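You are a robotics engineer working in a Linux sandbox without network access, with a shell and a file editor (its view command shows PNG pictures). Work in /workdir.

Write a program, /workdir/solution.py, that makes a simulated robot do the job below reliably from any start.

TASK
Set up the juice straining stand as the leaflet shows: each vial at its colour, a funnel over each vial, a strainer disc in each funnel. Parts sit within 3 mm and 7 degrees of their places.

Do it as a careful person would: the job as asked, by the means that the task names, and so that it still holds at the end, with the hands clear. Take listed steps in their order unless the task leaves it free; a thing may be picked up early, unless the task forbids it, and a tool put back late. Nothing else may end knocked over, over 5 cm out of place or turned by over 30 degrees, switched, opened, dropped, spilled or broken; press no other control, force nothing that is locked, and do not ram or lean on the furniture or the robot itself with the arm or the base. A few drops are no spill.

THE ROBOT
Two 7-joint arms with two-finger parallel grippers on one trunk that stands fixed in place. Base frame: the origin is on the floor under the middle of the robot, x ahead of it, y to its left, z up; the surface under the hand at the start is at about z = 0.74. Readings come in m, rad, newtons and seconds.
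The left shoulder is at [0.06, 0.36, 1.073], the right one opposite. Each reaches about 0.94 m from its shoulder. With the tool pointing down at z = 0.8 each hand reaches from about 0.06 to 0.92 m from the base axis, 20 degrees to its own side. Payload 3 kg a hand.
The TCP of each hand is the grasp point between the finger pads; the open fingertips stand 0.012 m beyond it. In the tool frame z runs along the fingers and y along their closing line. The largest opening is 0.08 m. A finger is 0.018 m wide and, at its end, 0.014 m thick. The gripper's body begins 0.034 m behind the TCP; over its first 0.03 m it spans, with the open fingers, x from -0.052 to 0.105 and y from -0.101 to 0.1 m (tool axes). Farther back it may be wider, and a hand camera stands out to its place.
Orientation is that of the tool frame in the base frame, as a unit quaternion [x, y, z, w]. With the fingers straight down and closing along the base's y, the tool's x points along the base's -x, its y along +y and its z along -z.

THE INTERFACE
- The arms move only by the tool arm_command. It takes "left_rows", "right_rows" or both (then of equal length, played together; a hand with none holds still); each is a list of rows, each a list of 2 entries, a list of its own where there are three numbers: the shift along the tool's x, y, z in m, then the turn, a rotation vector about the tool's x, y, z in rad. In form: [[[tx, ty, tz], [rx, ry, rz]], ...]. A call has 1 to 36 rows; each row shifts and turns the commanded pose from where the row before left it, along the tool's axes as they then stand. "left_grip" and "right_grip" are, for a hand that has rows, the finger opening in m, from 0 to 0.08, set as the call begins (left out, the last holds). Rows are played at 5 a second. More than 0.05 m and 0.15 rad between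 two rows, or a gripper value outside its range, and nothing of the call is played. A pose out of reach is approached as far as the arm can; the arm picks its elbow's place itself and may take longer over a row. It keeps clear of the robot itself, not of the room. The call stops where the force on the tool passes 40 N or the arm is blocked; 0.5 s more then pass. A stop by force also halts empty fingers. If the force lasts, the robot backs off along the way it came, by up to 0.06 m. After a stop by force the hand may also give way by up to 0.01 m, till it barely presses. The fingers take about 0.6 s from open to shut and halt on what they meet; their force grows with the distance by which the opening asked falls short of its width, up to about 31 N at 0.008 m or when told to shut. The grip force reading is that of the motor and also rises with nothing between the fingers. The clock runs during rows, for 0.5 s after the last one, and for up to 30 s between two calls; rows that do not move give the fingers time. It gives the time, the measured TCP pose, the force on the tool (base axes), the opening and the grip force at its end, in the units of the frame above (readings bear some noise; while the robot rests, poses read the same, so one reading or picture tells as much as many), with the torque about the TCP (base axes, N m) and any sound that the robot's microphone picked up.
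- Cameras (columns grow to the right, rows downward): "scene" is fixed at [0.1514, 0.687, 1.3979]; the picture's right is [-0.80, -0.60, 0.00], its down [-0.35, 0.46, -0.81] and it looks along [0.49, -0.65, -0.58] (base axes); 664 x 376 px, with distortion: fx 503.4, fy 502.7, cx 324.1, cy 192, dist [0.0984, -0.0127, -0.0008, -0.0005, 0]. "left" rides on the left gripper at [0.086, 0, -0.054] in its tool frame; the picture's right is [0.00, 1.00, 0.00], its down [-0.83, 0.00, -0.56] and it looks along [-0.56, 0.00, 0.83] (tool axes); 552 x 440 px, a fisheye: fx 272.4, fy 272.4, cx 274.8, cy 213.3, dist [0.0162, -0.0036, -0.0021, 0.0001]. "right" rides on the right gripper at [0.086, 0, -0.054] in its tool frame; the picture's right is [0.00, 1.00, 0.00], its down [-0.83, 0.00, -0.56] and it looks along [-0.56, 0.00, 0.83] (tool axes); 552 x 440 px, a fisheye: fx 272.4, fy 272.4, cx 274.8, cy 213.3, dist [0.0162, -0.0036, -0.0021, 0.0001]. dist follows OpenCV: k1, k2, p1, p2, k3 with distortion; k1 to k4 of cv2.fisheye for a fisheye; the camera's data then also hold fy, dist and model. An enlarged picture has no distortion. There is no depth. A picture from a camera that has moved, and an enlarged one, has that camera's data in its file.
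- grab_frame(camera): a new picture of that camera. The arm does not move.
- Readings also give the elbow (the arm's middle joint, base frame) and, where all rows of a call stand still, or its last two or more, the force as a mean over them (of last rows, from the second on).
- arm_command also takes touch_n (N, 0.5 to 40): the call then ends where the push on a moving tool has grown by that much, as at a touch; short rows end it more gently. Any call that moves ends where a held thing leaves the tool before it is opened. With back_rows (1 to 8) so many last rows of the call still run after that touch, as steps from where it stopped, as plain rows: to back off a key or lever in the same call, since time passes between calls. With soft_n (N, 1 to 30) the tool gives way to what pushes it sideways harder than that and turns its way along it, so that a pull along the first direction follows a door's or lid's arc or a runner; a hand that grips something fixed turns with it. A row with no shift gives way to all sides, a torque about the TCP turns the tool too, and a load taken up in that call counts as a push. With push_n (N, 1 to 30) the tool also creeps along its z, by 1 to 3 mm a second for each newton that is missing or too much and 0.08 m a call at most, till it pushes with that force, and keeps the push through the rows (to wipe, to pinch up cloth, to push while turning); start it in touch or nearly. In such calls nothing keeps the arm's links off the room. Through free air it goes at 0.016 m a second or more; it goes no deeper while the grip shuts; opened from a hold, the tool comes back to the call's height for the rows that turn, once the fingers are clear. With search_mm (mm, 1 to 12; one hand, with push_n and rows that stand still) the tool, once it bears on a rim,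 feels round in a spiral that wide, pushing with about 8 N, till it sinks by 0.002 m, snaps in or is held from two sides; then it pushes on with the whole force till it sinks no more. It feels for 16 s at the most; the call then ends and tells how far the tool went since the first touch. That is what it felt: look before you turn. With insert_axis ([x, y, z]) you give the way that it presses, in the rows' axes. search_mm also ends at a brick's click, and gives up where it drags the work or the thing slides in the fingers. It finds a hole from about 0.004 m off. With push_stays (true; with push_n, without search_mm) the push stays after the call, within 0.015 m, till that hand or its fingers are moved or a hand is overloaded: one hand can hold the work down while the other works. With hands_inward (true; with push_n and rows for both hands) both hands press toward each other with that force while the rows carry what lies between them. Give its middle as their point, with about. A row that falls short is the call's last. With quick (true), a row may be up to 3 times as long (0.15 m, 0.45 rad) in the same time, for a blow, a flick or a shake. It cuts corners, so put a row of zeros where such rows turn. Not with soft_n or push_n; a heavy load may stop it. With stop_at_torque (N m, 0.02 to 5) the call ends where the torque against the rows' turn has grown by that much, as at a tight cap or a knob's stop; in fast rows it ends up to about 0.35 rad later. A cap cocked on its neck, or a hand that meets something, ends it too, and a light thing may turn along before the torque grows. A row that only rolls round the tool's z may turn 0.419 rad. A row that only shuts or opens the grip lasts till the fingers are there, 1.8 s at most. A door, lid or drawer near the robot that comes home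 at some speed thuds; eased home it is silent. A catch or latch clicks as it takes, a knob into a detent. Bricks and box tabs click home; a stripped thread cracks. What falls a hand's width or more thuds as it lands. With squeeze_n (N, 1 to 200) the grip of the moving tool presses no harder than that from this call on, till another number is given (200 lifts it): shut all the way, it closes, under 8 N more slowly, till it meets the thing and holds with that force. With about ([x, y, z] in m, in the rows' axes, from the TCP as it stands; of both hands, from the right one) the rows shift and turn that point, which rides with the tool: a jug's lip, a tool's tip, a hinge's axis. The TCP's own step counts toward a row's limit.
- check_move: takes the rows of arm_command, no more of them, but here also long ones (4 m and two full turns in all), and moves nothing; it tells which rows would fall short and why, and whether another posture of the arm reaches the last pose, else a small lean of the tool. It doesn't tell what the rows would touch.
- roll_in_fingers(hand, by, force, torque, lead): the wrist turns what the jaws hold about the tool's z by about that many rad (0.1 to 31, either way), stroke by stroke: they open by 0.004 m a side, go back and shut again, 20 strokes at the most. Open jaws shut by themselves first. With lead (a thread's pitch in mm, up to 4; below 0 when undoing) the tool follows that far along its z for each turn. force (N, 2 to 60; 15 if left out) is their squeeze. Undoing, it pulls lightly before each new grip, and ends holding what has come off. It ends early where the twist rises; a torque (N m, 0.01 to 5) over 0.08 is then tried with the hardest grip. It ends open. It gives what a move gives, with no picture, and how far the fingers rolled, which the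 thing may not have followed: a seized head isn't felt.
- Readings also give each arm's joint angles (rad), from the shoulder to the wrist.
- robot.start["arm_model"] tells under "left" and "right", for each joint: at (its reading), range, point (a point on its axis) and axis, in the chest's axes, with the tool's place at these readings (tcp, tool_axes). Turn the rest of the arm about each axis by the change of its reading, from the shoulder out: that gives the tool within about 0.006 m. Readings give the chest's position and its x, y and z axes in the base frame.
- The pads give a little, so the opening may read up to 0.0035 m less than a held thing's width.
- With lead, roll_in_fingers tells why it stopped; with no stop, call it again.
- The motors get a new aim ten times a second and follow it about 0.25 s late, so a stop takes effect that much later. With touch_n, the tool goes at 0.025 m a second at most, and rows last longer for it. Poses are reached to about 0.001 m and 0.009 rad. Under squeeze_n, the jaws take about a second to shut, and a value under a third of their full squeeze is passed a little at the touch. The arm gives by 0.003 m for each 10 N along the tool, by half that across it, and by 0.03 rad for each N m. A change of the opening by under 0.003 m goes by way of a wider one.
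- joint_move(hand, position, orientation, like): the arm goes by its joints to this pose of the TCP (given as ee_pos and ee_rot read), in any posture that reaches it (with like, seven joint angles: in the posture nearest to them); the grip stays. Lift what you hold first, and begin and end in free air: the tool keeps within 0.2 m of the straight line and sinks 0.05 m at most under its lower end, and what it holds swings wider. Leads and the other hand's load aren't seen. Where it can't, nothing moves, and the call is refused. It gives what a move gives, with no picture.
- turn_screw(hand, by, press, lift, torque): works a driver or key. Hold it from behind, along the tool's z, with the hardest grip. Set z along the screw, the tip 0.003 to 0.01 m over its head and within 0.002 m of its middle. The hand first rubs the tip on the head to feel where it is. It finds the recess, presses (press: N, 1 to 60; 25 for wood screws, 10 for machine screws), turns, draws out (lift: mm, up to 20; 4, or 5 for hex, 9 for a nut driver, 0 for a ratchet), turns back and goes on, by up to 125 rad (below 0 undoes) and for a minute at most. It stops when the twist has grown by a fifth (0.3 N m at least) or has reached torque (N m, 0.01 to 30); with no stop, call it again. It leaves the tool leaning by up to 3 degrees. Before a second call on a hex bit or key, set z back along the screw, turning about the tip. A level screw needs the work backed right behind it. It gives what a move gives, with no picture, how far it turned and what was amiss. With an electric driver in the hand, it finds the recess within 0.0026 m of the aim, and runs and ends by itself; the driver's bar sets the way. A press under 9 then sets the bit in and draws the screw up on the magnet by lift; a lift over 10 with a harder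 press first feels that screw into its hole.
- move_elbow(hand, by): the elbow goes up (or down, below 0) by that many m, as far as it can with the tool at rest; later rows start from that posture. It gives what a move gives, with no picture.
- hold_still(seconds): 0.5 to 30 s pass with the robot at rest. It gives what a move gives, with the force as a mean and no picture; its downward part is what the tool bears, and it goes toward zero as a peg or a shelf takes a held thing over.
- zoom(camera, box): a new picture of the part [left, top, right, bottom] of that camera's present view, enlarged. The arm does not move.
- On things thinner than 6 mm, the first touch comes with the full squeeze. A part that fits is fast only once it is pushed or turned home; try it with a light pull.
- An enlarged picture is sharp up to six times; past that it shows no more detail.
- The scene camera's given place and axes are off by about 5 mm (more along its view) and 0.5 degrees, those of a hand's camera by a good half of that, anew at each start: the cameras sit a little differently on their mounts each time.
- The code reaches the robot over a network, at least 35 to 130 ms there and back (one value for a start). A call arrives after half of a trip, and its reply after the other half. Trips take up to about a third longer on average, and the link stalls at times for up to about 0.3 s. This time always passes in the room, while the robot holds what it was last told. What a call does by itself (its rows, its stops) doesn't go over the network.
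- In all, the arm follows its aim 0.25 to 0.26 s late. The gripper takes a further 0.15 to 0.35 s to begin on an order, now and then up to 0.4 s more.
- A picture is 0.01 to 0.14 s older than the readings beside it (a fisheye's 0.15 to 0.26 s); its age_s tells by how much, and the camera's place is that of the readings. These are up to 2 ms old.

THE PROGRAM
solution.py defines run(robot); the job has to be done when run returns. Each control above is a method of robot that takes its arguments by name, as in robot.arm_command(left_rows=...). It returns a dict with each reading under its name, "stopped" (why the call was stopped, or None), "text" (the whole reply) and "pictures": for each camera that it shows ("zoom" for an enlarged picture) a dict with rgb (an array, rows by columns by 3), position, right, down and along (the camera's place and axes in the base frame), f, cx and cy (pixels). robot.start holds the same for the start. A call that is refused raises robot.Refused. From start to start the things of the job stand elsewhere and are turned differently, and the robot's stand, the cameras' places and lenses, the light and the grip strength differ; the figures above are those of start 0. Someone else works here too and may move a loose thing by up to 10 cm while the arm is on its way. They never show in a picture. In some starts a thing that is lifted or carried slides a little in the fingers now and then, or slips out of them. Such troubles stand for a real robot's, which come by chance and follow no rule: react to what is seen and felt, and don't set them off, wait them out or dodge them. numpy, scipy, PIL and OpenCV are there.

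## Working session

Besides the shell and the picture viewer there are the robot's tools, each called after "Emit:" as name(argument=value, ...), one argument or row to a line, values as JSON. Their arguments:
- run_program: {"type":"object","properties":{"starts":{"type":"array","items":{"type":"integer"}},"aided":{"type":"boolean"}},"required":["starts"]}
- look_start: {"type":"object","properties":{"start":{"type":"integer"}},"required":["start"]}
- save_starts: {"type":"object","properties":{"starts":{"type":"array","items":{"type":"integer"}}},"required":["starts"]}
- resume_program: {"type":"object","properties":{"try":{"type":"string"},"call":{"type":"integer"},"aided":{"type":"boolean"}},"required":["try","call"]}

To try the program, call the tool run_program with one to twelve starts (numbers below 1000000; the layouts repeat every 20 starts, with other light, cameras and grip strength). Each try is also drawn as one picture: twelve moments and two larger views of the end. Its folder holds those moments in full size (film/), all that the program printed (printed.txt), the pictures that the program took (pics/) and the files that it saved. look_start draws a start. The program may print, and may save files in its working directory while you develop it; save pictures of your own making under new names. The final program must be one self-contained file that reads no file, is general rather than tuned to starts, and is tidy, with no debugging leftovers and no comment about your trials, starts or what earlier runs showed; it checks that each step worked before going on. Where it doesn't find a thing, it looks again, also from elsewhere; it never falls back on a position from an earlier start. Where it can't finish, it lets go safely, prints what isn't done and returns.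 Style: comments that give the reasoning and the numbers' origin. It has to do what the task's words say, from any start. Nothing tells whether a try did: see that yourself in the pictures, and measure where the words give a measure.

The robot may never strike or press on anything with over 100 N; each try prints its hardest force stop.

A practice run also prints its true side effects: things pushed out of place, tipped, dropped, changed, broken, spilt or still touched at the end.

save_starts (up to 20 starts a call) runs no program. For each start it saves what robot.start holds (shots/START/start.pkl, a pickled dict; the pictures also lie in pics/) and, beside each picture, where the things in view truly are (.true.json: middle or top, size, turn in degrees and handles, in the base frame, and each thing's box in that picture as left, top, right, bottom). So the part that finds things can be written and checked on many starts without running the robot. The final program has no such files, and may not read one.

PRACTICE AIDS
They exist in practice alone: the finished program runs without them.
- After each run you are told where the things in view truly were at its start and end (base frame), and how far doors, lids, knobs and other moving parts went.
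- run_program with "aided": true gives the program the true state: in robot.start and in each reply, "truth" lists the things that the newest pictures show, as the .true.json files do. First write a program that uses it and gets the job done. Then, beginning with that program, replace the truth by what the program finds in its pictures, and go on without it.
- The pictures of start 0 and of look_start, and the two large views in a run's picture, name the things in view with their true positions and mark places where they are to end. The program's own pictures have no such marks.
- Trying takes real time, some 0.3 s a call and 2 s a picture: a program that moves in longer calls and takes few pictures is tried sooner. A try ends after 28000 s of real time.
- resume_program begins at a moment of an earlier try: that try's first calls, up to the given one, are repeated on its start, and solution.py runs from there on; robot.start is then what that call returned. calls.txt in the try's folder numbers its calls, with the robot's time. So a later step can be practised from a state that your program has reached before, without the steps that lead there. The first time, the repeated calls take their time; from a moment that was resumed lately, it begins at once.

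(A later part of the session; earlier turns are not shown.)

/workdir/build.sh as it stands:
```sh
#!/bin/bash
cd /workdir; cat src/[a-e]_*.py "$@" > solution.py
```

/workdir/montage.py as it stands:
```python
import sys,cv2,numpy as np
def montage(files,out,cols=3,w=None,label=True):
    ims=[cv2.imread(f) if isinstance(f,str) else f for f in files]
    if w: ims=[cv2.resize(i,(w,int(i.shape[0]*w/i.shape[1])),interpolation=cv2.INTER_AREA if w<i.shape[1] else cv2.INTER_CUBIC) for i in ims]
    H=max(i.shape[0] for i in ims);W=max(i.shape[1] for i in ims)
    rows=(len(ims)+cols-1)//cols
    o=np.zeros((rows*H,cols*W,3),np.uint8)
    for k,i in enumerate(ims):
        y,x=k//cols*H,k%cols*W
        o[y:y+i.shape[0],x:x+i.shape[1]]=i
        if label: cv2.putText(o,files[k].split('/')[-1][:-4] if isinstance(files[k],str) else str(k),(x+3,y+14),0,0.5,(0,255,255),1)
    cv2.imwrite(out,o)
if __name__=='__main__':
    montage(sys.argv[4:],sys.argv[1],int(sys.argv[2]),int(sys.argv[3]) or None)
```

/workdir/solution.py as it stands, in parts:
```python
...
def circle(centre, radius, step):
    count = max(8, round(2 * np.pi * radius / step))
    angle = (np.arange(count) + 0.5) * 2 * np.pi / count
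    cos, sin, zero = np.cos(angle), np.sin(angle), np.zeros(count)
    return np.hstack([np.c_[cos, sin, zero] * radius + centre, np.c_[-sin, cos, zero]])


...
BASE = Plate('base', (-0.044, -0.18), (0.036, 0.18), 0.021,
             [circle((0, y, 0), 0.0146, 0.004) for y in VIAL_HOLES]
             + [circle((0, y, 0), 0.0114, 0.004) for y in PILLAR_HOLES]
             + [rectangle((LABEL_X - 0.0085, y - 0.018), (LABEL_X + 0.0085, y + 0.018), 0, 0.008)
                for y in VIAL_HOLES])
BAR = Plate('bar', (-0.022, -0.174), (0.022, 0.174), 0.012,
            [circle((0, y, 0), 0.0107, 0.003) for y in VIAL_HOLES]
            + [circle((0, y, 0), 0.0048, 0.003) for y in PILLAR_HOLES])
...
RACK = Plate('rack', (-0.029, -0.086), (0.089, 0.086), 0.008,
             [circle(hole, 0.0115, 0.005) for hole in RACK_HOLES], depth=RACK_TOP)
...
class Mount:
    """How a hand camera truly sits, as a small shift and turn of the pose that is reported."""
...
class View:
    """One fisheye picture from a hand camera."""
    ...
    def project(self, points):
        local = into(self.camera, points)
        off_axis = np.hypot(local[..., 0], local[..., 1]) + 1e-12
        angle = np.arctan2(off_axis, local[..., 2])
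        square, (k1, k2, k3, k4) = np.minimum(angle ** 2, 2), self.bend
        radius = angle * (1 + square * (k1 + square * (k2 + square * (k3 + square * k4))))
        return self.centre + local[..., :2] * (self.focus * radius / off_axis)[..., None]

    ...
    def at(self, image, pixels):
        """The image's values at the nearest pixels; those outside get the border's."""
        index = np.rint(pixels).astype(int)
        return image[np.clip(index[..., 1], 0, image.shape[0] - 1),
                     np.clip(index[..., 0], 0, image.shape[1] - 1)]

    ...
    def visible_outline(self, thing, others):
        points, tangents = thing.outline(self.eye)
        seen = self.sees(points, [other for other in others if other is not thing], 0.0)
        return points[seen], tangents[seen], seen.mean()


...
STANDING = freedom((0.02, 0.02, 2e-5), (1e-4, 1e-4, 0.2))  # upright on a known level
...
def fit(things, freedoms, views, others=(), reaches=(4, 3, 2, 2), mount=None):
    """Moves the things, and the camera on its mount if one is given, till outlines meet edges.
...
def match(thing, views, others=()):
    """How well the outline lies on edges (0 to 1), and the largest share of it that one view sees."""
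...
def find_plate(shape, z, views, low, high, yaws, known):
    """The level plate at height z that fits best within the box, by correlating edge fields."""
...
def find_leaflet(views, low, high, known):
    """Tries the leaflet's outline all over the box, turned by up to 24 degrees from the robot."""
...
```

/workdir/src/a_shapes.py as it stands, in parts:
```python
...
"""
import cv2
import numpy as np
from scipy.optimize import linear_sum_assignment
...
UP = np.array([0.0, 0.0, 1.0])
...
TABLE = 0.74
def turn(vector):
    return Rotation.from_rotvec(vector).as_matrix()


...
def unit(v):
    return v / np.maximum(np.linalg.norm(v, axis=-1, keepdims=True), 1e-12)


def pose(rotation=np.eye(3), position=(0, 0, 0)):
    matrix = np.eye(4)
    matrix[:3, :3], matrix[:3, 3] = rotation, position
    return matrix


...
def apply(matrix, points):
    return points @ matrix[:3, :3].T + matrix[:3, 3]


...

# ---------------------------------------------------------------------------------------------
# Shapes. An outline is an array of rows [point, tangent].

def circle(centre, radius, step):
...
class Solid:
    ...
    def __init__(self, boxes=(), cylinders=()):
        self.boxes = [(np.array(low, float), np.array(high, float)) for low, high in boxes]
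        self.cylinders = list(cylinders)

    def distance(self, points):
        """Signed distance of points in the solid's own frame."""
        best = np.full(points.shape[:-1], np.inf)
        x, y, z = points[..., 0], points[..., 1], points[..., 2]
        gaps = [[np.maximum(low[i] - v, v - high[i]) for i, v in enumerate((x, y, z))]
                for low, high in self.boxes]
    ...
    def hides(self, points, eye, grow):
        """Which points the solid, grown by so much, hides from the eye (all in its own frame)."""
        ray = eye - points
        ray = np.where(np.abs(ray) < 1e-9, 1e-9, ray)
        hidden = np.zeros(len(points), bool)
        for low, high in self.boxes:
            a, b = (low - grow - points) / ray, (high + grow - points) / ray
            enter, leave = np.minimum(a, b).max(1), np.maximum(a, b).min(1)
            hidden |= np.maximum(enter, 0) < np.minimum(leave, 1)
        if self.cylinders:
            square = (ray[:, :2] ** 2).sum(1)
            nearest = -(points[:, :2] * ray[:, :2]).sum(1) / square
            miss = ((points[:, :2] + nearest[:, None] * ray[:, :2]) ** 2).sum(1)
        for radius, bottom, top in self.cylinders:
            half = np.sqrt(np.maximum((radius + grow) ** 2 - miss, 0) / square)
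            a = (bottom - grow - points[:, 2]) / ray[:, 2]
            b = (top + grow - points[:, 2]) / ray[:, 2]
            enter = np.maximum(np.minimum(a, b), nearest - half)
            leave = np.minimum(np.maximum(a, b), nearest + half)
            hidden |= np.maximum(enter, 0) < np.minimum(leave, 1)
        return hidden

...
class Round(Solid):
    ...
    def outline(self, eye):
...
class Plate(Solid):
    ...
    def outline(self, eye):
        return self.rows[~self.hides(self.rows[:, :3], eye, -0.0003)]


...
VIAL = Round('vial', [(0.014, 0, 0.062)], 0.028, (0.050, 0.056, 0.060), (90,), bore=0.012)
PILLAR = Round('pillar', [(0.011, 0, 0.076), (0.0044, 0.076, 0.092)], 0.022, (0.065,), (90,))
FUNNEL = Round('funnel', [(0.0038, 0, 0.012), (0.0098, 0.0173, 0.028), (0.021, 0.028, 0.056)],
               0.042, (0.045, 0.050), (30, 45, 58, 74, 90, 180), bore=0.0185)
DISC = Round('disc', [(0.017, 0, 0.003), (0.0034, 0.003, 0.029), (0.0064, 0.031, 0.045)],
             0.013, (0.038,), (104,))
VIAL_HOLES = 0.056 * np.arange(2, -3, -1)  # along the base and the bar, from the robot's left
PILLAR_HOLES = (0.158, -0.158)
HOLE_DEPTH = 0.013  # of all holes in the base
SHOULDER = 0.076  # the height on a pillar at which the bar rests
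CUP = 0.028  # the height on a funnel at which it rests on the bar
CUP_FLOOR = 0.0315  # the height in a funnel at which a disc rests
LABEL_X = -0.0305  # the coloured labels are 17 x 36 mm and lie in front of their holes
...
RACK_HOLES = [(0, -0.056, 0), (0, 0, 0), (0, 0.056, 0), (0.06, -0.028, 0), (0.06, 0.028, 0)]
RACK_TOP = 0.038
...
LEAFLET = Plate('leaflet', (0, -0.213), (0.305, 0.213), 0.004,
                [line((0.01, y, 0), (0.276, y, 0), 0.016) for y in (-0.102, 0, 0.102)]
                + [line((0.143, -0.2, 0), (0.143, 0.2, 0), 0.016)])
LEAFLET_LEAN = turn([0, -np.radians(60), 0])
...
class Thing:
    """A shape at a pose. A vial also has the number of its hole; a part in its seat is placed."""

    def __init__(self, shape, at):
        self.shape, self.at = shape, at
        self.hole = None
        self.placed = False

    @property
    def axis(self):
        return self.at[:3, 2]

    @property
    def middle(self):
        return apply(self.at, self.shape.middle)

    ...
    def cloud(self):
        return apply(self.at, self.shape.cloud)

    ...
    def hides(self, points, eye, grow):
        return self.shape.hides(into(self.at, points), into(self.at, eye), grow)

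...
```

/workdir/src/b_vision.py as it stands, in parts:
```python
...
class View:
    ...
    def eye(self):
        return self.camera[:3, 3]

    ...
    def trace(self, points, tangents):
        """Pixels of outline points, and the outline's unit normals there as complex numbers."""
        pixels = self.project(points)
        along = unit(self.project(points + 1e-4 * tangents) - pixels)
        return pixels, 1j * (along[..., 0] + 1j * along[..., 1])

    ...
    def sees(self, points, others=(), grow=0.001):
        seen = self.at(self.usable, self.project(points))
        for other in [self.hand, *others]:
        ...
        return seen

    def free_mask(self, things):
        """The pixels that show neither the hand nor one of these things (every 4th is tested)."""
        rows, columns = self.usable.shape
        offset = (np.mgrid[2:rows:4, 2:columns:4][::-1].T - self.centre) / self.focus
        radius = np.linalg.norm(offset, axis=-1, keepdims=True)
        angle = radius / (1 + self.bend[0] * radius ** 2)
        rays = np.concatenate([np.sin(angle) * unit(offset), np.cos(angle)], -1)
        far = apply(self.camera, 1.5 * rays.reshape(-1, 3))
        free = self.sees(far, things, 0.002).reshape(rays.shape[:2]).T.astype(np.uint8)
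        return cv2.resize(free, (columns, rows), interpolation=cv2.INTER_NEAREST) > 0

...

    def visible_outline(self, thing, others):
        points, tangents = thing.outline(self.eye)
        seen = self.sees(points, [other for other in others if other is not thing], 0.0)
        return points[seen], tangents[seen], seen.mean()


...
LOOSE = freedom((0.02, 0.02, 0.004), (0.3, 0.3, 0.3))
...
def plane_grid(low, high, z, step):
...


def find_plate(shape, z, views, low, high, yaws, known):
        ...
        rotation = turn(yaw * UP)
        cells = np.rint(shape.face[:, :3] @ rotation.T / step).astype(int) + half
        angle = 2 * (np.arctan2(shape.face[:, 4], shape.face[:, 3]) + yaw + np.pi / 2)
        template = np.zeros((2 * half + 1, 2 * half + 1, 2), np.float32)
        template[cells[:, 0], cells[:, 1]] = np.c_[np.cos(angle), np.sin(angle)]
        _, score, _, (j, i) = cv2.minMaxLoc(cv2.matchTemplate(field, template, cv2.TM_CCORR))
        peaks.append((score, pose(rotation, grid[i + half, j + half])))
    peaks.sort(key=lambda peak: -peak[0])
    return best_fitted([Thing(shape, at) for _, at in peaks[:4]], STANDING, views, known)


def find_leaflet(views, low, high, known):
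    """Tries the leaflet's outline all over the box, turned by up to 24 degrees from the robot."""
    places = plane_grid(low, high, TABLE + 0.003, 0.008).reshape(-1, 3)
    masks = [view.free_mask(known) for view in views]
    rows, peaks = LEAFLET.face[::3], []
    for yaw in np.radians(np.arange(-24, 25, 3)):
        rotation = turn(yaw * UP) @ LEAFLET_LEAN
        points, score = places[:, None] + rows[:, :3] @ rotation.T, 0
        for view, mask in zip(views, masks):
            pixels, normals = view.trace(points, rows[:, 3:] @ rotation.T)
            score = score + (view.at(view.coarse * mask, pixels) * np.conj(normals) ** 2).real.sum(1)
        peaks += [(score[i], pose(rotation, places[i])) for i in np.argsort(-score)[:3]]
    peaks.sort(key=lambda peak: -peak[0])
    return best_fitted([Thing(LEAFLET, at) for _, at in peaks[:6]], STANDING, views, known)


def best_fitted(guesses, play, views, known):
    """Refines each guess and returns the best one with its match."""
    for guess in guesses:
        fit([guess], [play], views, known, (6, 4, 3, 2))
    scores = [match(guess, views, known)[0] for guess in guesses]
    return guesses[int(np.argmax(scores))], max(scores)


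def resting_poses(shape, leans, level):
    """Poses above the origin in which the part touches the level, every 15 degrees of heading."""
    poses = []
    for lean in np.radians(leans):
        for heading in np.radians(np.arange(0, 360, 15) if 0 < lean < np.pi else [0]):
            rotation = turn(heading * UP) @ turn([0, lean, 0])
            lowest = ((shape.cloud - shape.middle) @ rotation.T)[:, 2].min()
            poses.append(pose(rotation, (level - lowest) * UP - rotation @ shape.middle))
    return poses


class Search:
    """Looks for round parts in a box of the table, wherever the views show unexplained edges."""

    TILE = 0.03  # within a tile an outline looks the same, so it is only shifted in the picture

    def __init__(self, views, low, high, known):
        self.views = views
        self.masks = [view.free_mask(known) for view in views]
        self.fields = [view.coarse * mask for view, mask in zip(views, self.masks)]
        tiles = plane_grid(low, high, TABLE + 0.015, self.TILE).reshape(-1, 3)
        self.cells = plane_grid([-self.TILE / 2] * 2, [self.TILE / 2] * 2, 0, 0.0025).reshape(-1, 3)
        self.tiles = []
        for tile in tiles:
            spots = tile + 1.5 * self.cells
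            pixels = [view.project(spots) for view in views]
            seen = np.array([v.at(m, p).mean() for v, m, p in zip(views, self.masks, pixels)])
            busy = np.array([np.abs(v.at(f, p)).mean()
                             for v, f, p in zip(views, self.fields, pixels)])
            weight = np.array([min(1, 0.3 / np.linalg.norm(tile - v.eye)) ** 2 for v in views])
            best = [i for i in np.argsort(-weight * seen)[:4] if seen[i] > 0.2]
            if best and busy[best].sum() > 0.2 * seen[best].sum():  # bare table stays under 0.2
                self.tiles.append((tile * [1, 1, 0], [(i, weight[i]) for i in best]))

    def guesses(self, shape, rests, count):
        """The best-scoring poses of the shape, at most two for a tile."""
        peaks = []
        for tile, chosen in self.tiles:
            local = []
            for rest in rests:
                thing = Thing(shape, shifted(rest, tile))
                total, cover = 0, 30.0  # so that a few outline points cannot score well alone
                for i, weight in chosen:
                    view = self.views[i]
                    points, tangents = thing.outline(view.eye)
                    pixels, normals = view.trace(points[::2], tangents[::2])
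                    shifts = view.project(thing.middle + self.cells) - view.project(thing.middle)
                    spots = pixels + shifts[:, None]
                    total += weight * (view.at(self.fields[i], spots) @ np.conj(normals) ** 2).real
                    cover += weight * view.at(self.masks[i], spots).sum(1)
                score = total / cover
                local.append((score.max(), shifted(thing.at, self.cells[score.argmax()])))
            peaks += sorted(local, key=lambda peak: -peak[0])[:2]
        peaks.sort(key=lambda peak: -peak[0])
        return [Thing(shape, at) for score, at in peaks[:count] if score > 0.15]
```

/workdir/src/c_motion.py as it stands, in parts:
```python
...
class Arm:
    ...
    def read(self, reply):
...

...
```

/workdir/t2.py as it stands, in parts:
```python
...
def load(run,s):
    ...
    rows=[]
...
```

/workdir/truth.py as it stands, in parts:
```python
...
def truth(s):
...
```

```bash
cd /workdir; cat > devlib.py <<'E'
import pickle,glob,time,sys
from solution import *
from truth import truth
from montage import montage
np.set_printoptions(precision=3,suppress=True,linewidth=200)
def survey_log(s):
    f=sorted(glob.glob(f'/workdir/runs/0[01][0-9]_start{s}/log.pkl'))[-1]
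    log=pickle.load(open(f,'rb')); m={'left':Mount(),'right':Mount()}
    return [View(p,m[h],0.08) for h,p in log],m
def draw(v,things,k=2):
    im=cv2.resize(np.clip(v.rgb[...,::-1]*(150/np.percentile(v.rgb,80)),0,255).astype(np.uint8),None,fx=k,fy=k,interpolation=cv2.INTER_CUBIC)
    for t in things:
        p,_,_=v.visible_outline(t,things)
        c={'vial':(0,255,0),'pillar':(255,255,0),'funnel':(0,0,255),'disc':(255,0,255)}.get(t.shape.name,(0,255,255))
        for x,y in (v.project(p)+.5)*k-.5: cv2.circle(im,(int(round(x)),int(round(y))),0 if k<3 else 1,c,-1)
    return im
NAME={'pillar':'pillar','bridge bar':'bar','filter funnel':'funnel','strainer disc':'disc'}
def true_things(s):
    return [(NAME.get(t['name'],'vial'),np.array(t['centre']),t) for t in truth(s%20)]
E
cat > t3.py <<'E'
from devlib import *
for s in map(int,sys.argv[1:]):
    V,m=survey_log(s); t0=time.time()
    base,sc=find_plate(BASE,.761,V[:2],(.3,-.3),(.9,.4),np.arange(-40,41,2),[])
    for h in('left','right'): fit([base],[STANDING],[v for v in V if v.mount is m[h]],(),(8,6,4,3,2,2),m[h])
    b=base.middle
    low,high=b[:2]+(-.25,-.6),b[:2]+(.35,.6)
    rack,sr=find_plate(RACK,.778,V,low,high,np.arange(-40,41,4),[base])
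    t1=time.time()
    leaf,sl=find_leaflet(V[2:],b[:2]+(.06,-.35),b[:2]+(.36,.35),[base,rack])
    t2=time.time()
    bar,sb=find_plate(BAR,.752,V,low,high,np.arange(-90,90,2),[base,rack,leaf])
    tb=[c for n,c,_ in true_things(s) if n=='bar'][0]
    print(s,'base',b[:2],f'{match(base,V)[0]:.2f} rack',(rack.middle-b)[:2],f'{sr:.2f} leaf',(leaf.middle-b)[:2],f'{np.degrees(np.arctan2(-leaf.at[0,1],leaf.at[1,1])):.0f} {sl:.2f} bar',(bar.middle-tb)[:2]*1e3,f'{sb:.2f}',f't {t1-t0:.0f} {t2-t1:.0f} {time.time()-t2:.0f}')
    pickle.dump((base.at,rack.at,leaf.at,bar.at,m),open(f'/tmp/fix{s}.pkl','wb'))
E
./build.sh; python t3.py 20 21 22 23 24 25 26 > /tmp/a & python t3.py 27 28 29 30 31 32 33 > /tmp/b; wait; cat /tmp/a /tmp/b
```

```text
20 base [0.71 0.05] 0.81 rack [ 0.001 -0.32 ] 0.60 leaf [0.238 0.019] 1 0.72 bar [-0.163  0.345] 0.85 t 3 14 4
21 base [ 0.41 -0.  ] 0.82 rack [ 0.001 -0.32 ] 0.58 leaf [ 0.159 -0.04 ] -12 0.69 bar [ 0.098 -0.24 ] 0.79 t 3 14 4
22 base [0.559 0.1  ] 0.81 rack [ 0.001 -0.32 ] 0.60 leaf [ 0.201 -0.021] 3 0.71 bar [ 0.469 -0.077] 0.82 t 4 18 5
23 base [ 0.609 -0.001] 0.87 rack [ 0.001 -0.32 ] 0.51 leaf [ 0.137 -0.054] -7 0.70 bar [ 0.359 -0.326] 0.82 t 4 15 4
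24 base [0.61  0.051] 0.79 rack [ 0.001 -0.32 ] 0.49 leaf [ 0.206 -0.137] 9 0.76 bar [0.369 1.038] 0.78 t 4 14 4
25 base [0.558 0.051] 0.81 rack [ 0.001 -0.32 ] 0.62 leaf [0.206 0.067] 5 0.71 bar [-0.596  0.494] 0.80 t 3 13 4
26 base [0.559 0.049] 0.87 rack [ 0.001 -0.32 ] 0.61 leaf [0.216 0.046] -11 0.69 bar [ 0.471 -0.223] 0.80 t 3 14 4
27 base [0.609 0.101] 0.84 rack [ 0.001 -0.32 ] 0.44 leaf [0.162 0.059] 19 0.67 bar [-0.353  0.556] 0.83 t 3 14 4
28 base [0.56 0.05] 0.87 rack [ 0.001 -0.32 ] 0.62 leaf [0.216 0.034] 4 0.72 bar [1.215 0.389] 0.81 t 3 14 4
29 base [0.608 0.051] 0.87 rack [ 0.001 -0.32 ] 0.51 leaf [ 0.177 -0.014] -3 0.72 bar [-0.373  0.205] 0.85 t 3 18 5
30 base [0.66  0.101] 0.75 rack [ 0.001 -0.32 ] 0.52 leaf [0.202 0.148] -18 0.75 bar [-0.329 -0.015] 0.79 t 4 16 4
31 base [0.66 0.05] 0.88 rack [ 0.001 -0.32 ] 0.60 leaf [ 0.203 -0.001] -10 0.73 bar [-0.153 -0.222] 0.85 t 4 17 4
32 base [0.609 0.05 ] 0.86 rack [ 0.001 -0.32 ] 0.53 leaf [0.228 0.074] -16 0.68 bar [ 0.65  -0.534] 0.80 t 3 13 4
33 base [0.66 0.05] 0.86 rack [ 0.001 -0.32 ] 0.72 leaf [0.194 0.012] 5 0.71 bar [0.414 0.375] 0.85 t 3 14 4
```

```bash
cd /workdir; cat > t4.py <<'E'
from devlib import *
def colour(thing,views,others):
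    out=[]
    for v in views:
        p=thing.cloud[::3]
        # points on the near side, pulled inward a little
        p=p[v.sees(p,[o for o in others if o is not thing])&~thing.hides(p,v.eye,-0.0005)]
        out.append(v.at(v.smooth,v.project(p)))
    return np.median(np.vstack(out),0)
for s in map(int,sys.argv[1:]):
    V,m=survey_log(s); *ats,mm=pickle.load(open(f'/tmp/fix{s}.pkl','rb'))
    for h in m: m[h].error=mm[h].error
    K=[Thing(sh,a) for sh,a in zip((BASE,RACK,LEAFLET,BAR),ats)]; b=K[0].middle; T=true_things(s)
    t0=time.time(); S=Search(V,b[:2]+(-.22,-.58),b[:2]+(.33,.6),K); print('==',s,len(S.tiles),f'{time.time()-t0:.1f}')
    for shape,n in((VIAL,5),(PILLAR,2),(DISC,5),(FUNNEL,5)):
        t0=time.time(); G=S.guesses(shape,resting_poses(shape,[0],TABLE),4*n+4); t1=time.time()
        if shape is FUNNEL: G+=[Thing(shape,pose(np.eye(3),apply(K[1].at,np.array(h))-CUP*UP)) for h in RACK_HOLES]
        res=[]
        for g in G:
            fit([g],[STANDING],V,K); sc,sh=match(g,V,K)
            if any(np.linalg.norm(g.middle-r[2].middle)<.003 for r in res): continue
            d,nm=min((np.linalg.norm(c-g.middle),nm) for nm,c,_ in T)
            res.append((sc,f'{sc:.2f}'+(f'[{d*1e3:.1f}]' if d<.004 and nm==shape.name else f'({nm[:3]})' if d<.03 else '(?)'),g))
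        print(' ',shape.name,f'{t1-t0:.0f}+{time.time()-t1:.0f}s',' '.join(r[1] for r in sorted(res,key=lambda r:-r[0])[:n+3]))
E
python t4.py 20 21 22 23 > /tmp/a & python t4.py 24 27 30 33 > /tmp/b; wait; cat /tmp/a /tmp/b
```

```text
== 20 324 3.3
  vial 7+5s 0.80[1.4] 0.74[0.6] 0.70[0.7] 0.65[1.0] 0.65[0.6] 0.30(?) 0.29(pil) 0.29(fun)
  pillar 10+3s 0.63[0.8] 0.62[0.4] 0.36(via) 0.34(via) 0.31(via)
  disc 8+6s 0.75[1.2] 0.74[0.9] 0.74[1.2] 0.73(?) 0.70[0.6] 0.29(via) 0.28(via) 0.27(via)
  funnel 9+7s 0.82[0.5] 0.81[0.4] 0.79[0.4] 0.69(?) 0.29(fun) 0.28(fun) 0.22(via) 0.20(via)
== 21 333 3.8
  vial 8+6s 0.76[1.0] 0.75[1.0] 0.70[0.7] 0.66[1.1] 0.66[2.0] 0.37(dis) 0.32(fun) 0.28(pil)
  pillar 7+3s 0.70[1.5] 0.67[0.7] 0.35(via) 0.32(via) 0.30(via)
  disc 7+4s 0.78[0.6] 0.77[1.3] 0.70[0.5] 0.68(?) 0.65[0.5] 0.29(via) 0.29(via) 0.28(via)
  funnel 6+5s 0.86[0.7] 0.84[0.7] 0.83[0.8] 0.75(?) 0.67[1.6] 0.22(via) 0.20(via) 0.19(?)
== 22 315 3.3
  vial 4+4s 0.70[2.5] 0.65[1.5] 0.61[0.8] 0.58[1.1] 0.53[1.9] 0.29(?) 0.28(pil) 0.27(fun)
  pillar 5+2s 0.61[1.4] 0.61[0.3] 0.34(via) 0.32(via) 0.31(via)
  disc 6+4s 0.81[1.5] 0.81(?) 0.74[0.6] 0.72[0.9] 0.67[1.1] 0.31(via) 0.29(via) 0.27(via)
  funnel 7+7s 0.82[0.5] 0.79[0.6] 0.76(?) 0.71[0.8] 0.31(fun) 0.25(?) 0.25(dis) 0.25(via)
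== 23 319 3.5
  vial 7+5s 0.78[1.3] 0.75[0.5] 0.73[0.8] 0.70[1.4] 0.67[1.4] 0.29(?) 0.28(dis) 0.27(?)
  pillar 8+4s 0.65[1.3] 0.64[0.9] 0.37(via) 0.35(via) 0.32(via)
  disc 8+6s 0.74(?) 0.74[0.5] 0.73[0.7] 0.73[0.5] 0.68[1.4] 0.31(via) 0.30(via) 0.30(via)
  funnel 8+7s 0.84[0.5] 0.81[0.6] 0.77[0.5] 0.69(?) 0.24(via) 0.23(via) 0.23(fun) 0.23(via)
== 24 313 3.0
  vial 7+5s 0.71[0.9] 0.71[1.0] 0.70[1.6] 0.66[0.6] 0.65[0.4] 0.32(dis) 0.31(fun) 0.24(?)
  pillar 9+3s 0.66[0.7] 0.32(via) 0.31(via) 0.29(via) 0.29(via)
  disc 7+6s 0.77[1.2] 0.75(?) 0.73[1.4] 0.73[1.6] 0.71[1.3] 0.32(via) 0.30(via) 0.29(via)
  funnel 8+8s 0.84[0.9] 0.84[0.9] 0.82[0.8] 0.81[0.7] 0.22(via) 0.21(via) 0.20(via) 0.19(via)
== 27 318 3.0
  vial 8+5s 0.75[0.8] 0.74[0.9] 0.70[0.5] 0.69[0.9] 0.66[1.3] 0.34(dis) 0.33(?) 0.31(?)
  pillar 7+3s 0.71[0.7] 0.67[1.0] 0.36(via) 0.34(via) 0.33(via)
  disc 6+4s 0.79[1.0] 0.78(?) 0.77[0.6] 0.75[0.9] 0.73[1.5] 0.29(via) 0.28(via) 0.27(via)
  funnel 5+6s 0.85[0.8] 0.83[0.8] 0.81[0.7] 0.77[0.8] 0.67(?) 0.24(via) 0.23(via) 0.23(fun)
== 30 347 1.9
  vial 3+4s 0.71[0.3] 0.69[0.8] 0.68[0.3] 0.68[1.4] 0.63[0.5] 0.28(pil) 0.27(?) 0.27(fun)
  pillar 5+2s 0.66[1.2] 0.66[0.8] 0.39(via) 0.30(via) 0.30(via)
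  disc 7+4s 0.70[0.7] 0.69[0.8] 0.69[0.5] 0.68(?) 0.67[0.7] 0.36(via) 0.27(via) 0.26(via)
  funnel 7+8s 0.79[0.5] 0.78[0.3] 0.75[0.6] 0.64[1.1] 0.63(?) 0.41[2.8] 0.22(fun) 0.22(via)
== 33 322 2.7
  vial 8+5s 0.76[1.0] 0.75[2.2] 0.70[0.9] 0.70[0.4] 0.69[1.1] 0.37(dis) 0.36(?) 0.31(?)
  pillar 9+3s 0.69[1.1] 0.36(via) 0.34(via) 0.30(via) 0.29(via)
  disc 8+6s 0.79[0.8] 0.75[0.7] 0.74[1.4] 0.73(?) 0.71[1.1] 0.30(?) 0.30(via) 0.29(via)
  funnel 9+8s 0.78[0.7] 0.69[1.3] 0.64(?) 0.28(fun) 0.27(?) 0.27(?) 0.23(fun) 0.22(dis)
```

```bash
cd /workdir; python - <<'E'
s=open('src/a_shapes.py').read()
s=s.replace('''        self.cylinders = list(cylinders)

''','''        self.cylinders = list(cylinders)
        boxes = [*boxes, *(((-r, -r, low), (r, r, high)) for r, low, high in cylinders)]
        self.corners = np.array([corner for box in boxes for corner in product(*zip(*box))])
        self.ball = (self.corners.min(0) + self.corners.max(0)) / 2  # a sphere round it all
        self.ball_radius = np.linalg.norm(self.corners - self.ball, axis=1).max()

''')
s=s.replace('''import cv2
''','''from itertools import product

import cv2
''')
s=s.replace('''        ray = eye - points
        ray = np.where(np.abs(ray) < 1e-9, 1e-9, ray)
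        hidden = np.zeros(len(points), bool)
''','''        hidden = np.zeros(len(points), bool)
        aside = np.linalg.norm(np.cross(unit(eye - points), self.ball - eye), axis=1)
        near = aside < self.ball_radius + 2 * abs(grow)
        if near.any():
            hidden[near] = self.blocks(points[near], eye - points[near], grow)
        return hidden

    def blocks(self, points, ray, grow):
        ray = np.where(np.abs(ray) < 1e-9, 1e-9, ray)
        hidden = np.zeros(len(points), bool)
''')
s=s.replace('''    """A shape at a pose. A vial also has the number of its hole; a part in its seat is placed."""

    def __init__(self, shape, at):
        self.shape, self.at = shape, at
        self.hole = None
        self.placed = False
''','''    """A shape at a pose. A vial also has a hue."""

    def __init__(self, shape, at):
        self.shape, self.at, self.hue = shape, at, None
''')
open('src/a_shapes.py','w').write(s)
s=open('src/b_vision.py').read()
s=s.replace('''    def visible_outline(self, thing, others):
        points, tangents = thing.outline(self.eye)
        seen = self.sees(points, [other for other in others if other is not thing], 0.0)
        return points[seen], tangents[seen], seen.mean()
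''','''    def in_front(self, thing, others):
        """Those of the others that are near the line of sight to the thing."""
        def ball(one):
            offset = apply(one.at, one.shape.ball) - self.eye
            distance = np.linalg.norm(offset)
            ratio = one.shape.ball_radius / distance
            return offset / distance, np.arcsin(ratio) if ratio < 1 else np.pi

        direction, spread = ball(thing)
        return [other for other, (way, angle) in zip(others, map(ball, others))
                if other is not thing and way @ direction > np.cos(min(spread + angle, np.pi))]

    def visible_outline(self, thing, others):
        points, tangents = thing.outline(self.eye)
        seen = self.sees(points, self.in_front(thing, others), 0.0)
        return points[seen], tangents[seen], seen.mean()
''')
s=s.replace('''# ---------------------------------------------------------------------------------------------
# Searching
''','''def best_views(thing, views, others=(), count=5):
    """The views that show most of the thing, and from nearest."""
    worth = [view.visible_outline(thing, others)[2] / np.linalg.norm(thing.middle - view.eye)
             for view in views]
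    return [views[i] for i in np.argsort(worth)[::-1][:count] if worth[i] > 0]


def tint(points, views, others):
    """The middling colour at these points as a complex number: angle = hue, size = saturation."""
    colours = np.vstack([view.at(view.smooth, view.project(points[view.sees(points, others, 0.0)]))
                         for view in views])
    if not len(colours):
        return 0j
    shares = colours / (colours.sum(1, keepdims=True) + 1)
    tints = shares @ np.exp(2j * np.pi / 3 * np.arange(3))
    return complex(np.median(tints.real), np.median(tints.imag))


# ---------------------------------------------------------------------------------------------
# Searching
''')
a=s.index('def find_leaflet'); b=s.index('def resting_poses')
s=s[:a]+'''def find_leaflet(views, low, high, known):
    """Tries the leaflet's outline all over the box, turned by up to 28 degrees from the robot."""
    places = plane_grid(low, high, TABLE + 0.003, 0.01).reshape(-1, 3)
    chosen = best_views(Thing(LEAFLET, pose(LEAFLET_LEAN, places.mean(0))), views, known)
    fields = [view.coarse * view.free_mask(known) for view in chosen]
    rows, peaks = LEAFLET.face[::3], []
    for yaw in np.radians(np.arange(-28, 29, 4)):
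        rotation = turn(yaw * UP) @ LEAFLET_LEAN
        points, score = places[:, None] + rows[:, :3] @ rotation.T, 0
        for view, field in zip(chosen, fields):
            pixels, normals = view.trace(points, rows[:, 3:] @ rotation.T)
            score = score + (view.at(field, pixels) * np.conj(normals) ** 2).real.sum(1)
        peaks += [(score[i], pose(rotation, places[i])) for i in np.argsort(-score)[:3]]
    peaks.sort(key=lambda peak: -peak[0])
    return best_fitted([Thing(LEAFLET, at) for _, at in peaks[:6]], STANDING, views, known)[0]


def best_fitted(guesses, play, views, known):
    """Refines each guess. Returns them with their matches, best first."""
    scored = []
    for guess in guesses:
        chosen = best_views(guess, views, known)
        fit([guess], [play], chosen, known, (6, 4, 3, 2))
        scored.append((guess, match(guess, chosen, known)[0]))
    return sorted(scored, key=lambda pair: -pair[1])


'''+s[b:]
s=s.replace("for _, at in peaks[:4]], STANDING, views, known)","for _, at in peaks[:4]], STANDING, views, known)[0]")
s=s.replace('''            if best and busy[best].sum() > 0.2 * seen[best].sum():  # bare table stays under 0.2
''','''            self.dbg.append((tile, busy[best].sum() / (seen[best].sum() + 1e-9)))
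            if best and busy[best].sum() > 0.2 * seen[best].sum():  # bare table stays under 0.2
''').replace("        self.tiles = []\n","        self.tiles = []; self.dbg=[]\n")
open('src/b_vision.py','w').write(s)
E
./build.sh
cat > t5.py <<'E'
from devlib import *
for s in map(int,sys.argv[1:]):
    V,m=survey_log(s); *ats,mm=pickle.load(open(f'/tmp/fix{s}.pkl','rb'))
    for h in m: m[h].error=mm[h].error
    K=[Thing(sh,a) for sh,a in zip((BASE,RACK,LEAFLET,BAR),ats)]; b=K[0].middle; T=true_things(s)
    S=Search(V,b[:2]+(-.22,-.58),b[:2]+(.33,.6),K)
    P=np.array([d[0] for d in S.dbg]);B=np.array([d[1] for d in S.dbg])
    out={}
    for nm,c,_ in T:
        if nm!='bar': out.setdefault(nm,[]).append(B[np.abs(P[:,:2]-c[:2]).max(1).argmin()])
    print(s,len(B),'pct',np.percentile(B,[10,30,50,70,90]),{k:round(float(min(v)),2) for k,v in out.items()})
    lab=[tint(apply(K[0].at,plane_grid((LABEL_X-.006,y-.015),(LABEL_X+.007,y+.016),0,.003).reshape(-1,3)),best_views(K[0],V),[]) for y in VIAL_HOLES]
    print('   labels',[(round(np.degrees(np.angle(l))),round(abs(l),2)) for l in lab])
    vs=[]
    for nm,c,t in T:
        if nm in('vial','pillar'):
            th=Thing(VIAL,pose(np.eye(3),(c[0],c[1],TABLE))); l=tint(apply(th.at,np.linspace(.01,.05,12)[:,None]*UP),best_views(th,V),[])
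            vs.append((t['name'][:3],round(np.degrees(np.angle(l))),round(abs(l),2)))
    print('   ',vs)
E
python t5.py 20 21 22 > /tmp/a & python t5.py 24 27 33 > /tmp/b; wait; cat /tmp/a /tmp/b
```

```text
20 760 pct [0.    0.034 0.148 0.28  0.573] {'vial': 0.68, 'funnel': 0.0, 'pillar': 0.39, 'disc': 0.51}
   labels [(7, 0.38), (45, 0.36), (113, 0.22), (-143, 0.17), (-60, 0.13)]
    [('blu', -140, 0.22), ('gre', 103, 0.27), ('pil', 38, 0.15), ('pil', 38, 0.16), ('pur', -61, 0.19), ('red', 7, 0.55), ('yel', 43, 0.44)]
21 760 pct [0.    0.029 0.137 0.311 0.553] {'vial': 0.54, 'funnel': 0.0, 'pillar': 0.37, 'disc': 0.4}
   labels [(6, 0.35), (45, 0.34), (115, 0.2), (-140, 0.19), (-67, 0.13)]
    [('blu', -137, 0.2), ('gre', 104, 0.28), ('pil', 36, 0.15), ('pil', 36, 0.15), ('pur', -59, 0.18), ('red', 7, 0.53), ('yel', 44, 0.44)]
22 760 pct [0.    0.032 0.129 0.29  0.543] {'vial': 0.55, 'funnel': 0.0, 'pillar': 0.57, 'disc': 0.5}
   labels [(6, 0.4), (43, 0.37), (109, 0.2), (-138, 0.16), (-59, 0.13)]
    [('blu', -128, 0.19), ('gre', 101, 0.27), ('pil', 36, 0.16), ('pil', 35, 0.15), ('pur', -59, 0.19), ('red', 7, 0.54), ('yel', 42, 0.46)]
24 760 pct [0.    0.027 0.131 0.28  0.529] {'vial': 0.6, 'funnel': 0.0, 'pillar': 0.63, 'disc': 0.52}
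   labels [(5, 0.38), (47, 0.36), (118, 0.21), (-140, 0.21), (-78, 0.14)]
    [('blu', -139, 0.29), ('gre', 113, 0.28), ('pil', 43, 0.12), ('pil', 42, 0.11), ('pur', -76, 0.19), ('red', 6, 0.49), ('yel', 47, 0.45)]
27 760 pct [0.    0.032 0.117 0.287 0.526] {'vial': 0.56, 'funnel': 0.0, 'pillar': 0.49, 'disc': 0.47}
   labels [(6, 0.38), (47, 0.35), (116, 0.22), (-142, 0.2), (-75, 0.13)]
    [('blu', -140, 0.21), ('gre', 108, 0.25), ('pil', 43, 0.13), ('pil', 44, 0.13), ('pur', -69, 0.16), ('red', 7, 0.51), ('yel', 46, 0.43)]
33 760 pct [0.    0.037 0.128 0.293 0.554] {'vial': 0.57, 'funnel': 0.0, 'pillar': 0.43, 'disc': 0.48}
   labels [(6, 0.4), (45, 0.36), (113, 0.21), (-140, 0.18), (-63, 0.13)]
    [('blu', -138, 0.21), ('gre', 109, 0.29), ('pil', 38, 0.14), ('pil', 37, 0.14), ('pur', -64, 0.16), ('red', 6, 0.53), ('yel', 43, 0.4)]
```

```bash
cd /workdir; sed -i 's/\[a-e\]/[a-f]/' build.sh; python - <<'E'
s=open('src/b_vision.py').read()
a=s.index('class Search:')
s=s[:a]+'''class Search:
    """Looks for round parts in a box of the table, wherever the views show unexplained edges."""

    TILE = 0.03  # within a tile an outline looks the same, so it is only shifted in the picture

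    def __init__(self, views, low, high, level, known):
        self.views = views
        self.masks = [view.free_mask(known) for view in views]
        self.fields = [view.coarse * mask for view, mask in zip(views, self.masks)]
        tiles = plane_grid(low, high, level + 0.015, self.TILE).reshape(-1, 3)
        self.cells = plane_grid([-self.TILE / 2] * 2, [self.TILE / 2] * 2, 0, 0.0025).reshape(-1, 3)
        seen, busy, weights = [], [], []
        for view, mask, field in zip(views, self.masks, self.fields):
            pixels = view.project(tiles[:, None] + 1.5 * self.cells)
            edges = view.at(field, pixels)
            seen.append(view.at(mask, pixels).mean(1))
            # Edges that all run one way, like the table's, cancel in the second term.
            busy.append(np.abs(edges).mean(1) - 0.7 * np.abs(edges.mean(1)))
            weights.append(np.minimum(1, 0.3 / np.linalg.norm(tiles - view.eye, axis=1)) ** 2)
        ranked = []
        for tile, share, edgy, weight in zip(tiles, *map(np.transpose, (seen, busy, weights))):
            best = [i for i in np.argsort(-weight * share)[:4] if share[i] > 0.2]
            interest = edgy[best].sum() / (share[best].sum() + 0.5)
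            if interest > 0.08:  # bare table stays under this
                ranked.append((interest, tile * [1, 1, 0], [(i, weight[i]) for i in best]))
        self.tiles = [entry[1:] for entry in sorted(ranked, key=lambda entry: -entry[0])]

    def guesses(self, shape, rests, count, tiles):
        """The best-scoring poses of the shape in so many of the busiest tiles, two a tile at most."""
        peaks = []
        for tile, chosen in self.tiles[:tiles]:
'''+s[s.index('            local = []\n'):]
s=s.replace('''    def free_mask(self, things):
        """The pixels that show neither the hand nor one of these things (every 4th is tested)."""
''','''    def free_mask(self, things):
        """The pixels that show neither the hand nor one of these things (every 4th is tested)."""
''')
open('src/b_vision.py','w').write(s)
E
cat > src/d_bench.py <<'E'


# ---------------------------------------------------------------------------------------------
# What is where

NEEDED = {BAR: 1, VIAL: 5, DISC: 5, FUNNEL: 5, PILLAR: 2}  # searched for in this order
FOUND = 0.46  # an outline on its own thing matches by 0.55 to 0.9, on another by under 0.4


class Seat:
    """A place for a part: its frame, in that of the thing that bears it.

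    depth: how far above this place the part first meets what bears it, if it is off centre.
    """

    def __init__(self, shape, bearer, position, depth, hue=None, yaw=0.0):
        self.shape, self.bearer, self.depth, self.hue = shape, bearer, depth, hue
        self.local = pose(turn(yaw * UP), position)

    @property
    def at(self):
        return self.bearer.at @ self.local

    def holds(self, part):
        """Within 3 mm and 5 degrees. A part in a hole cannot be that far off; one on its rim is."""
        return (part.shape is self.shape and part.lean < np.radians(5)
                and np.linalg.norm(part.at[:3, 3] - self.at[:3, 3]) < 0.003)


class Bench:
    """The things on the table as last seen."""

    def __init__(self):
        self.base = self.rack = self.leaflet = None
        self.parts = []
        self.label_hues = []

    @property
    def things(self):
        return [thing for thing in (self.base, self.rack, self.leaflet) if thing] + self.parts

    @property
    def area(self):
        """The box of table top round the base in which loose parts can stand."""
        return self.base.middle[:2] + (-0.21, -0.58), self.base.middle[:2] + (0.36, 0.62)

    def of(self, shape):
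        return [part for part in self.parts if part.shape is shape]

    def lacking(self):
        return [shape for shape, count in NEEDED.items() if len(self.of(shape)) < count]

    def seats(self, shape):
        """The leaflet's places for this shape, from left to right, as far as their bearers stand."""
        if shape is VIAL:
            return [Seat(VIAL, self.base, (0, y, -HOLE_DEPTH), HOLE_DEPTH, hue)
                    for y, hue in zip(VIAL_HOLES, self.label_hues)]
        if shape is PILLAR:
            return [Seat(PILLAR, self.base, (0, y, -HOLE_DEPTH), HOLE_DEPTH) for y in PILLAR_HOLES]
        if shape is BAR:
            top = SHOULDER - HOLE_DEPTH + BAR.thickness
            return [Seat(BAR, self.base, (0, 0, top), PILLAR.height - SHOULDER)]
        if shape is FUNNEL:
            seats = [Seat(FUNNEL, bar, (0, y, -CUP), CUP)
                     for bar in self.placed(BAR) for y in VIAL_HOLES]
        else:
            seats = [Seat(DISC, funnel, CUP_FLOOR * UP, FUNNEL.height - CUP_FLOOR)
                     for funnel in self.placed(FUNNEL)]
        return sorted(seats, key=lambda seat: -seat.at[1, 3])

    def rack_seats(self):
        return [Seat(FUNNEL, self.rack, hole - CUP * UP, CUP) for hole in RACK_HOLES if self.rack]

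    def suits(self, part, seat):
        """A vial belongs at the label that is nearest to it in hue; other parts are all alike."""
        if seat.hue is None:
            return True
        return seat.hue == max(self.label_hues, key=lambda hue: np.cos(hue - part.hue))

    def placed(self, shape):
        seats = self.seats(shape)
        return [part for part in self.of(shape)
                if any(seat.holds(part) and self.suits(part, seat) for seat in seats)]

    def loose(self, shape):
        return [part for part in self.of(shape) if part not in self.placed(shape)]

    def free(self, seats):
        return [seat for seat in seats if not any(map(seat.holds, self.parts))]

    def read_labels(self, views):
        chosen = best_views(self.base, views)
        patch = plane_grid((LABEL_X - 0.006, -0.015), (LABEL_X + 0.007, 0.016), 0, 0.003)
        self.label_hues = [
            np.angle(tint(apply(self.base.at, patch.reshape(-1, 3) + (0, y, 0)), chosen, []))
            for y in VIAL_HOLES]

    def admit(self, scored, views):
        """Takes in the guesses that match well, are still lacking and are no known part."""
        for part, score in scored:
            apart = all(np.linalg.norm(part.middle - other.middle) > 0.018 for other in self.parts)
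            if score > FOUND and apart and part.shape in self.lacking():
                if part.shape is VIAL:
                    flank = apply(part.at, np.linspace(0.016, 0.05, 12)[:, None] * UP)
                    part.hue = np.angle(tint(flank, best_views(part, views, self.things),
                                             self.things))
                part.score = score
                self.parts.append(part)

    def find_parts(self, views, low, high):
        """Searches the box for the lacking parts: in their seats, standing, and then lying."""
        for shape in self.lacking():
            seats = self.free(self.seats(shape) + (self.rack_seats() if shape is FUNNEL else []))
            self.admit(best_fitted([Thing(shape, seat.at) for seat in seats], STANDING, views,
                                   self.things), views)
            if shape not in self.lacking():
                continue
            if shape is BAR:
                self.admit([find_plate(BAR, TABLE + BAR.thickness, views, low, high,
                                       np.arange(-90, 90, 2), self.things)], views)
                continue
            search = Search(views, low, high, TABLE, self.things)
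            guesses = search.guesses(shape, resting_poses(shape, [0], TABLE),
                                     2 * (NEEDED[shape] - len(self.of(shape))) + 8, 250)
            self.admit(best_fitted(guesses, STANDING, views, self.things), views)
        for shape in self.lacking():
            if shape is not BAR:
                search = Search(views, low, high, TABLE, self.things)
                guesses = search.guesses(shape, resting_poses(shape, shape.leans, TABLE), 16, 30)
                scored = best_fitted(guesses, LOOSE, views, self.things)
                self.dbg = scored
                self.admit(scored, views)

    def find_fixtures(self, views):
        low, high = self.area
        rack, score = find_plate(RACK, TABLE + RACK_TOP, views, low, high, np.arange(-40, 41, 4),
                                 [self.base])
        self.rack = rack if score > 0.35 else None  # funnels hide some of its holes
        middle = self.base.middle[:2]
        leaflet, score = find_leaflet(views, middle + (0.08, -0.3), middle + (0.34, 0.3), self.things)
        self.leaflet = leaflet if score > FOUND else None
E
./build.sh
cat > t6.py <<'E'
from devlib import *
for s in map(int,sys.argv[1:]):
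    V,m=survey_log(s); t0=time.time(); B=Bench()
    B.base,sc=find_plate(BASE,.761,V[:2],(.3,-.3),(.9,.4),np.arange(-40,41,2),[])
    for h in('left','right'): fit([B.base],[STANDING],[v for v in V if v.mount is m[h]],(),(8,6,4,3,2,2),m[h])
    B.read_labels(V); B.find_fixtures(V); t1=time.time(); B.dbg=[]
    B.find_parts(V,*B.area); T=true_things(s)
    o=''
    for p in B.parts:
        mid=p.middle-(0,0,.006) if p.shape is BAR else p.middle
        d,nm,t=min(((np.linalg.norm(c-mid),nm,t) for nm,c,t in T),key=lambda x:x[0])
        if p.lean>.1 or d>.002 and d<.02 or p.score<.58: o+=f' {p.shape.name}{p.middle} lean {np.degrees(p.lean):.0f} sc {p.score:.2f} d {d*1e3:.1f} true {t["tilt"] if d<.02 else "?"};'
    print(s,'lack',[x.name for x in B.lacking()],B.rack is not None,B.leaflet is not None,f't {t1-t0:.0f}+{time.time()-t1:.0f}',o,[(round(float(sc),2),round(np.degrees(g.lean))) for g,sc in B.dbg[:6]],flush=True)
    pickle.dump(([(t.shape.name,t.at,t.hue) for t in B.things],B.label_hues,m),open(f'/tmp/bench{s%20}.pkl','wb'))
E
python t6.py 20 21 22 23 24 25 26 > /tmp/a & python t6.py 27 28 29 30 31 32 33 > /tmp/b; wait; cat /tmp/a /tmp/b
```

```text
Still running in the background as job /tmp/bash_jobs.1000/c097c8a9e97e (pid 2368).
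```

```bash
cat /tmp/a /tmp/b; cat /tmp/bash_jobs.1000/c097c8a9e97e/stderr
```

```text
20 lack [] True True t 7+108  funnel[ 0.713 -0.161  0.762] lean 48 sc 0.82 d 1.0 true 48; [(0.82, 48), (0.82, 49), (0.81, 49), (0.41, 31), (0.38, 95), (0.35, 45)]
21 lack [] True True t 7+43  []
22 lack ['funnel'] True True t 8+103  vial[0.732 0.44  0.771] lean 0 sc 0.70 d 2.4 true 0; vial[0.548 0.448 0.771] lean 0 sc 0.57 d 1.1 true 0; vial[0.537 0.507 0.771] lean 0 sc 0.54 d 1.9 true 0; [(0.39, 60), (0.38, 57), (0.38, 51), (0.37, 56), (0.35, 180), (0.32, 79)]
23 lack [] True True t 6+114  funnel[ 0.653 -0.472  0.76 ] lean 88 sc 0.60 d 1.8 true 90; [(0.6, 88), (0.6, 88), (0.6, 87), (0.41, 62), (0.4, 56), (0.39, 55)]
24 lack [] True True t 7+108  funnel[ 0.767 -0.345  0.761] lean 88 sc 0.64 d 142.6 true ?; [(0.64, 88), (0.38, 39), (0.37, 74), (0.36, 38), (0.36, 44), (0.34, 169)]
25 lack [] True True t 7+40  []
26 lack ['funnel'] True True t 7+47  [(0.42, 38), (0.34, 47), (0.34, 85), (0.32, 48), (0.3, 44), (0.29, 63)]
27 lack [] True True t 6+39  []
28 lack [] True True t 9+46  []
29 lack [] True True t 11+107  vial[0.455 0.417 0.771] lean 0 sc 0.68 d 2.3 true 0; funnel[ 0.712 -0.357  0.758] lean 57 sc 0.64 d 111.8 true ?; [(0.64, 57), (0.64, 58), (0.64, 58), (0.64, 58), (0.35, 79), (0.34, 50)]
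30 lack [] True True t 12+43  []
31 lack [] True True t 6+114  funnel[ 0.717 -0.413  0.762] lean 88 sc 0.55 d 88.6 true ?; [(0.55, 88), (0.47, 56), (0.41, 169), (0.37, 64), (0.36, 63), (0.35, 46)]
32 lack [] True True t 7+40  vial[0.549 0.48  0.771] lean 0 sc 0.55 d 1.1 true 0; funnel[ 0.801 -0.216  0.768] lean 0 sc 0.58 d 0.6 true 0; []
33 lack [] True True t 9+123  vial[0.678 0.569 0.771] lean 0 sc 0.75 d 2.2 true 0; funnel[ 0.657 -0.161  0.762] lean 49 sc 0.79 d 1.3 true 48; funnel[ 0.774 -0.204  0.758] lean 59 sc 0.67 d 1.5 true 59; [(0.79, 49), (0.79, 49), (0.79, 49), (0.67, 59), (0.67, 59), (0.5, 61)]
```

```bash
cd /workdir; cat >> devlib.py <<'E'
SH={x.name:x for x in (BASE,RACK,LEAFLET,BAR,VIAL,PILLAR,FUNNEL,DISC)}
def load_bench(s):
    L,hues,m=pickle.load(open(f'/tmp/bench{s%20}.pkl','rb')); B=Bench(); B.label_hues=hues
    for n,at,hue in L:
        t=Thing(SH[n],at); t.hue=hue
        if n in('base','rack','leaflet'): setattr(B,n,t)
        else: B.parts.append(t)
    return B,m
def crop(v,things,P,half=.05,size=240):
    c=v.project(np.array(P,float)); h=int(v.focus*half/np.linalg.norm(P-v.eye)); k=max(1,round(size/2/h))
    im=draw(v,things,k); im=cv2.copyMakeBorder(im,h*k,h*k,h*k,h*k,0); x,y=(np.clip(c,0,[551,439])*k).astype(int)
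    return cv2.resize(im[y:y+2*h*k,x:x+2*h*k],(size,size),interpolation=cv2.INTER_AREA)
E
cat > t7.py <<'E'
from devlib import *
ims=[]
for s,P in((22,(.55,-.349,.758)),(26,None),(31,(.717,-.413,.762)),(29,(.712,-.357,.758))):
    V,m=survey_log(s); B,mm=load_bench(s)
    for h in m: m[h].error=mm[h].error
    if P is None:
        cv2.imwrite('view/a.png',draw(V[10],B.things,1)); P=(.68,-.38,.76)
    ims+=[crop(v,B.things,np.array(P),.05 if s!=26 else .1) for v in [V[1],V[8],V[9],V[10],V[11]]]
montage(ims,'view/b.png',5)
E
python t7.py
```

```text
(no output)
```

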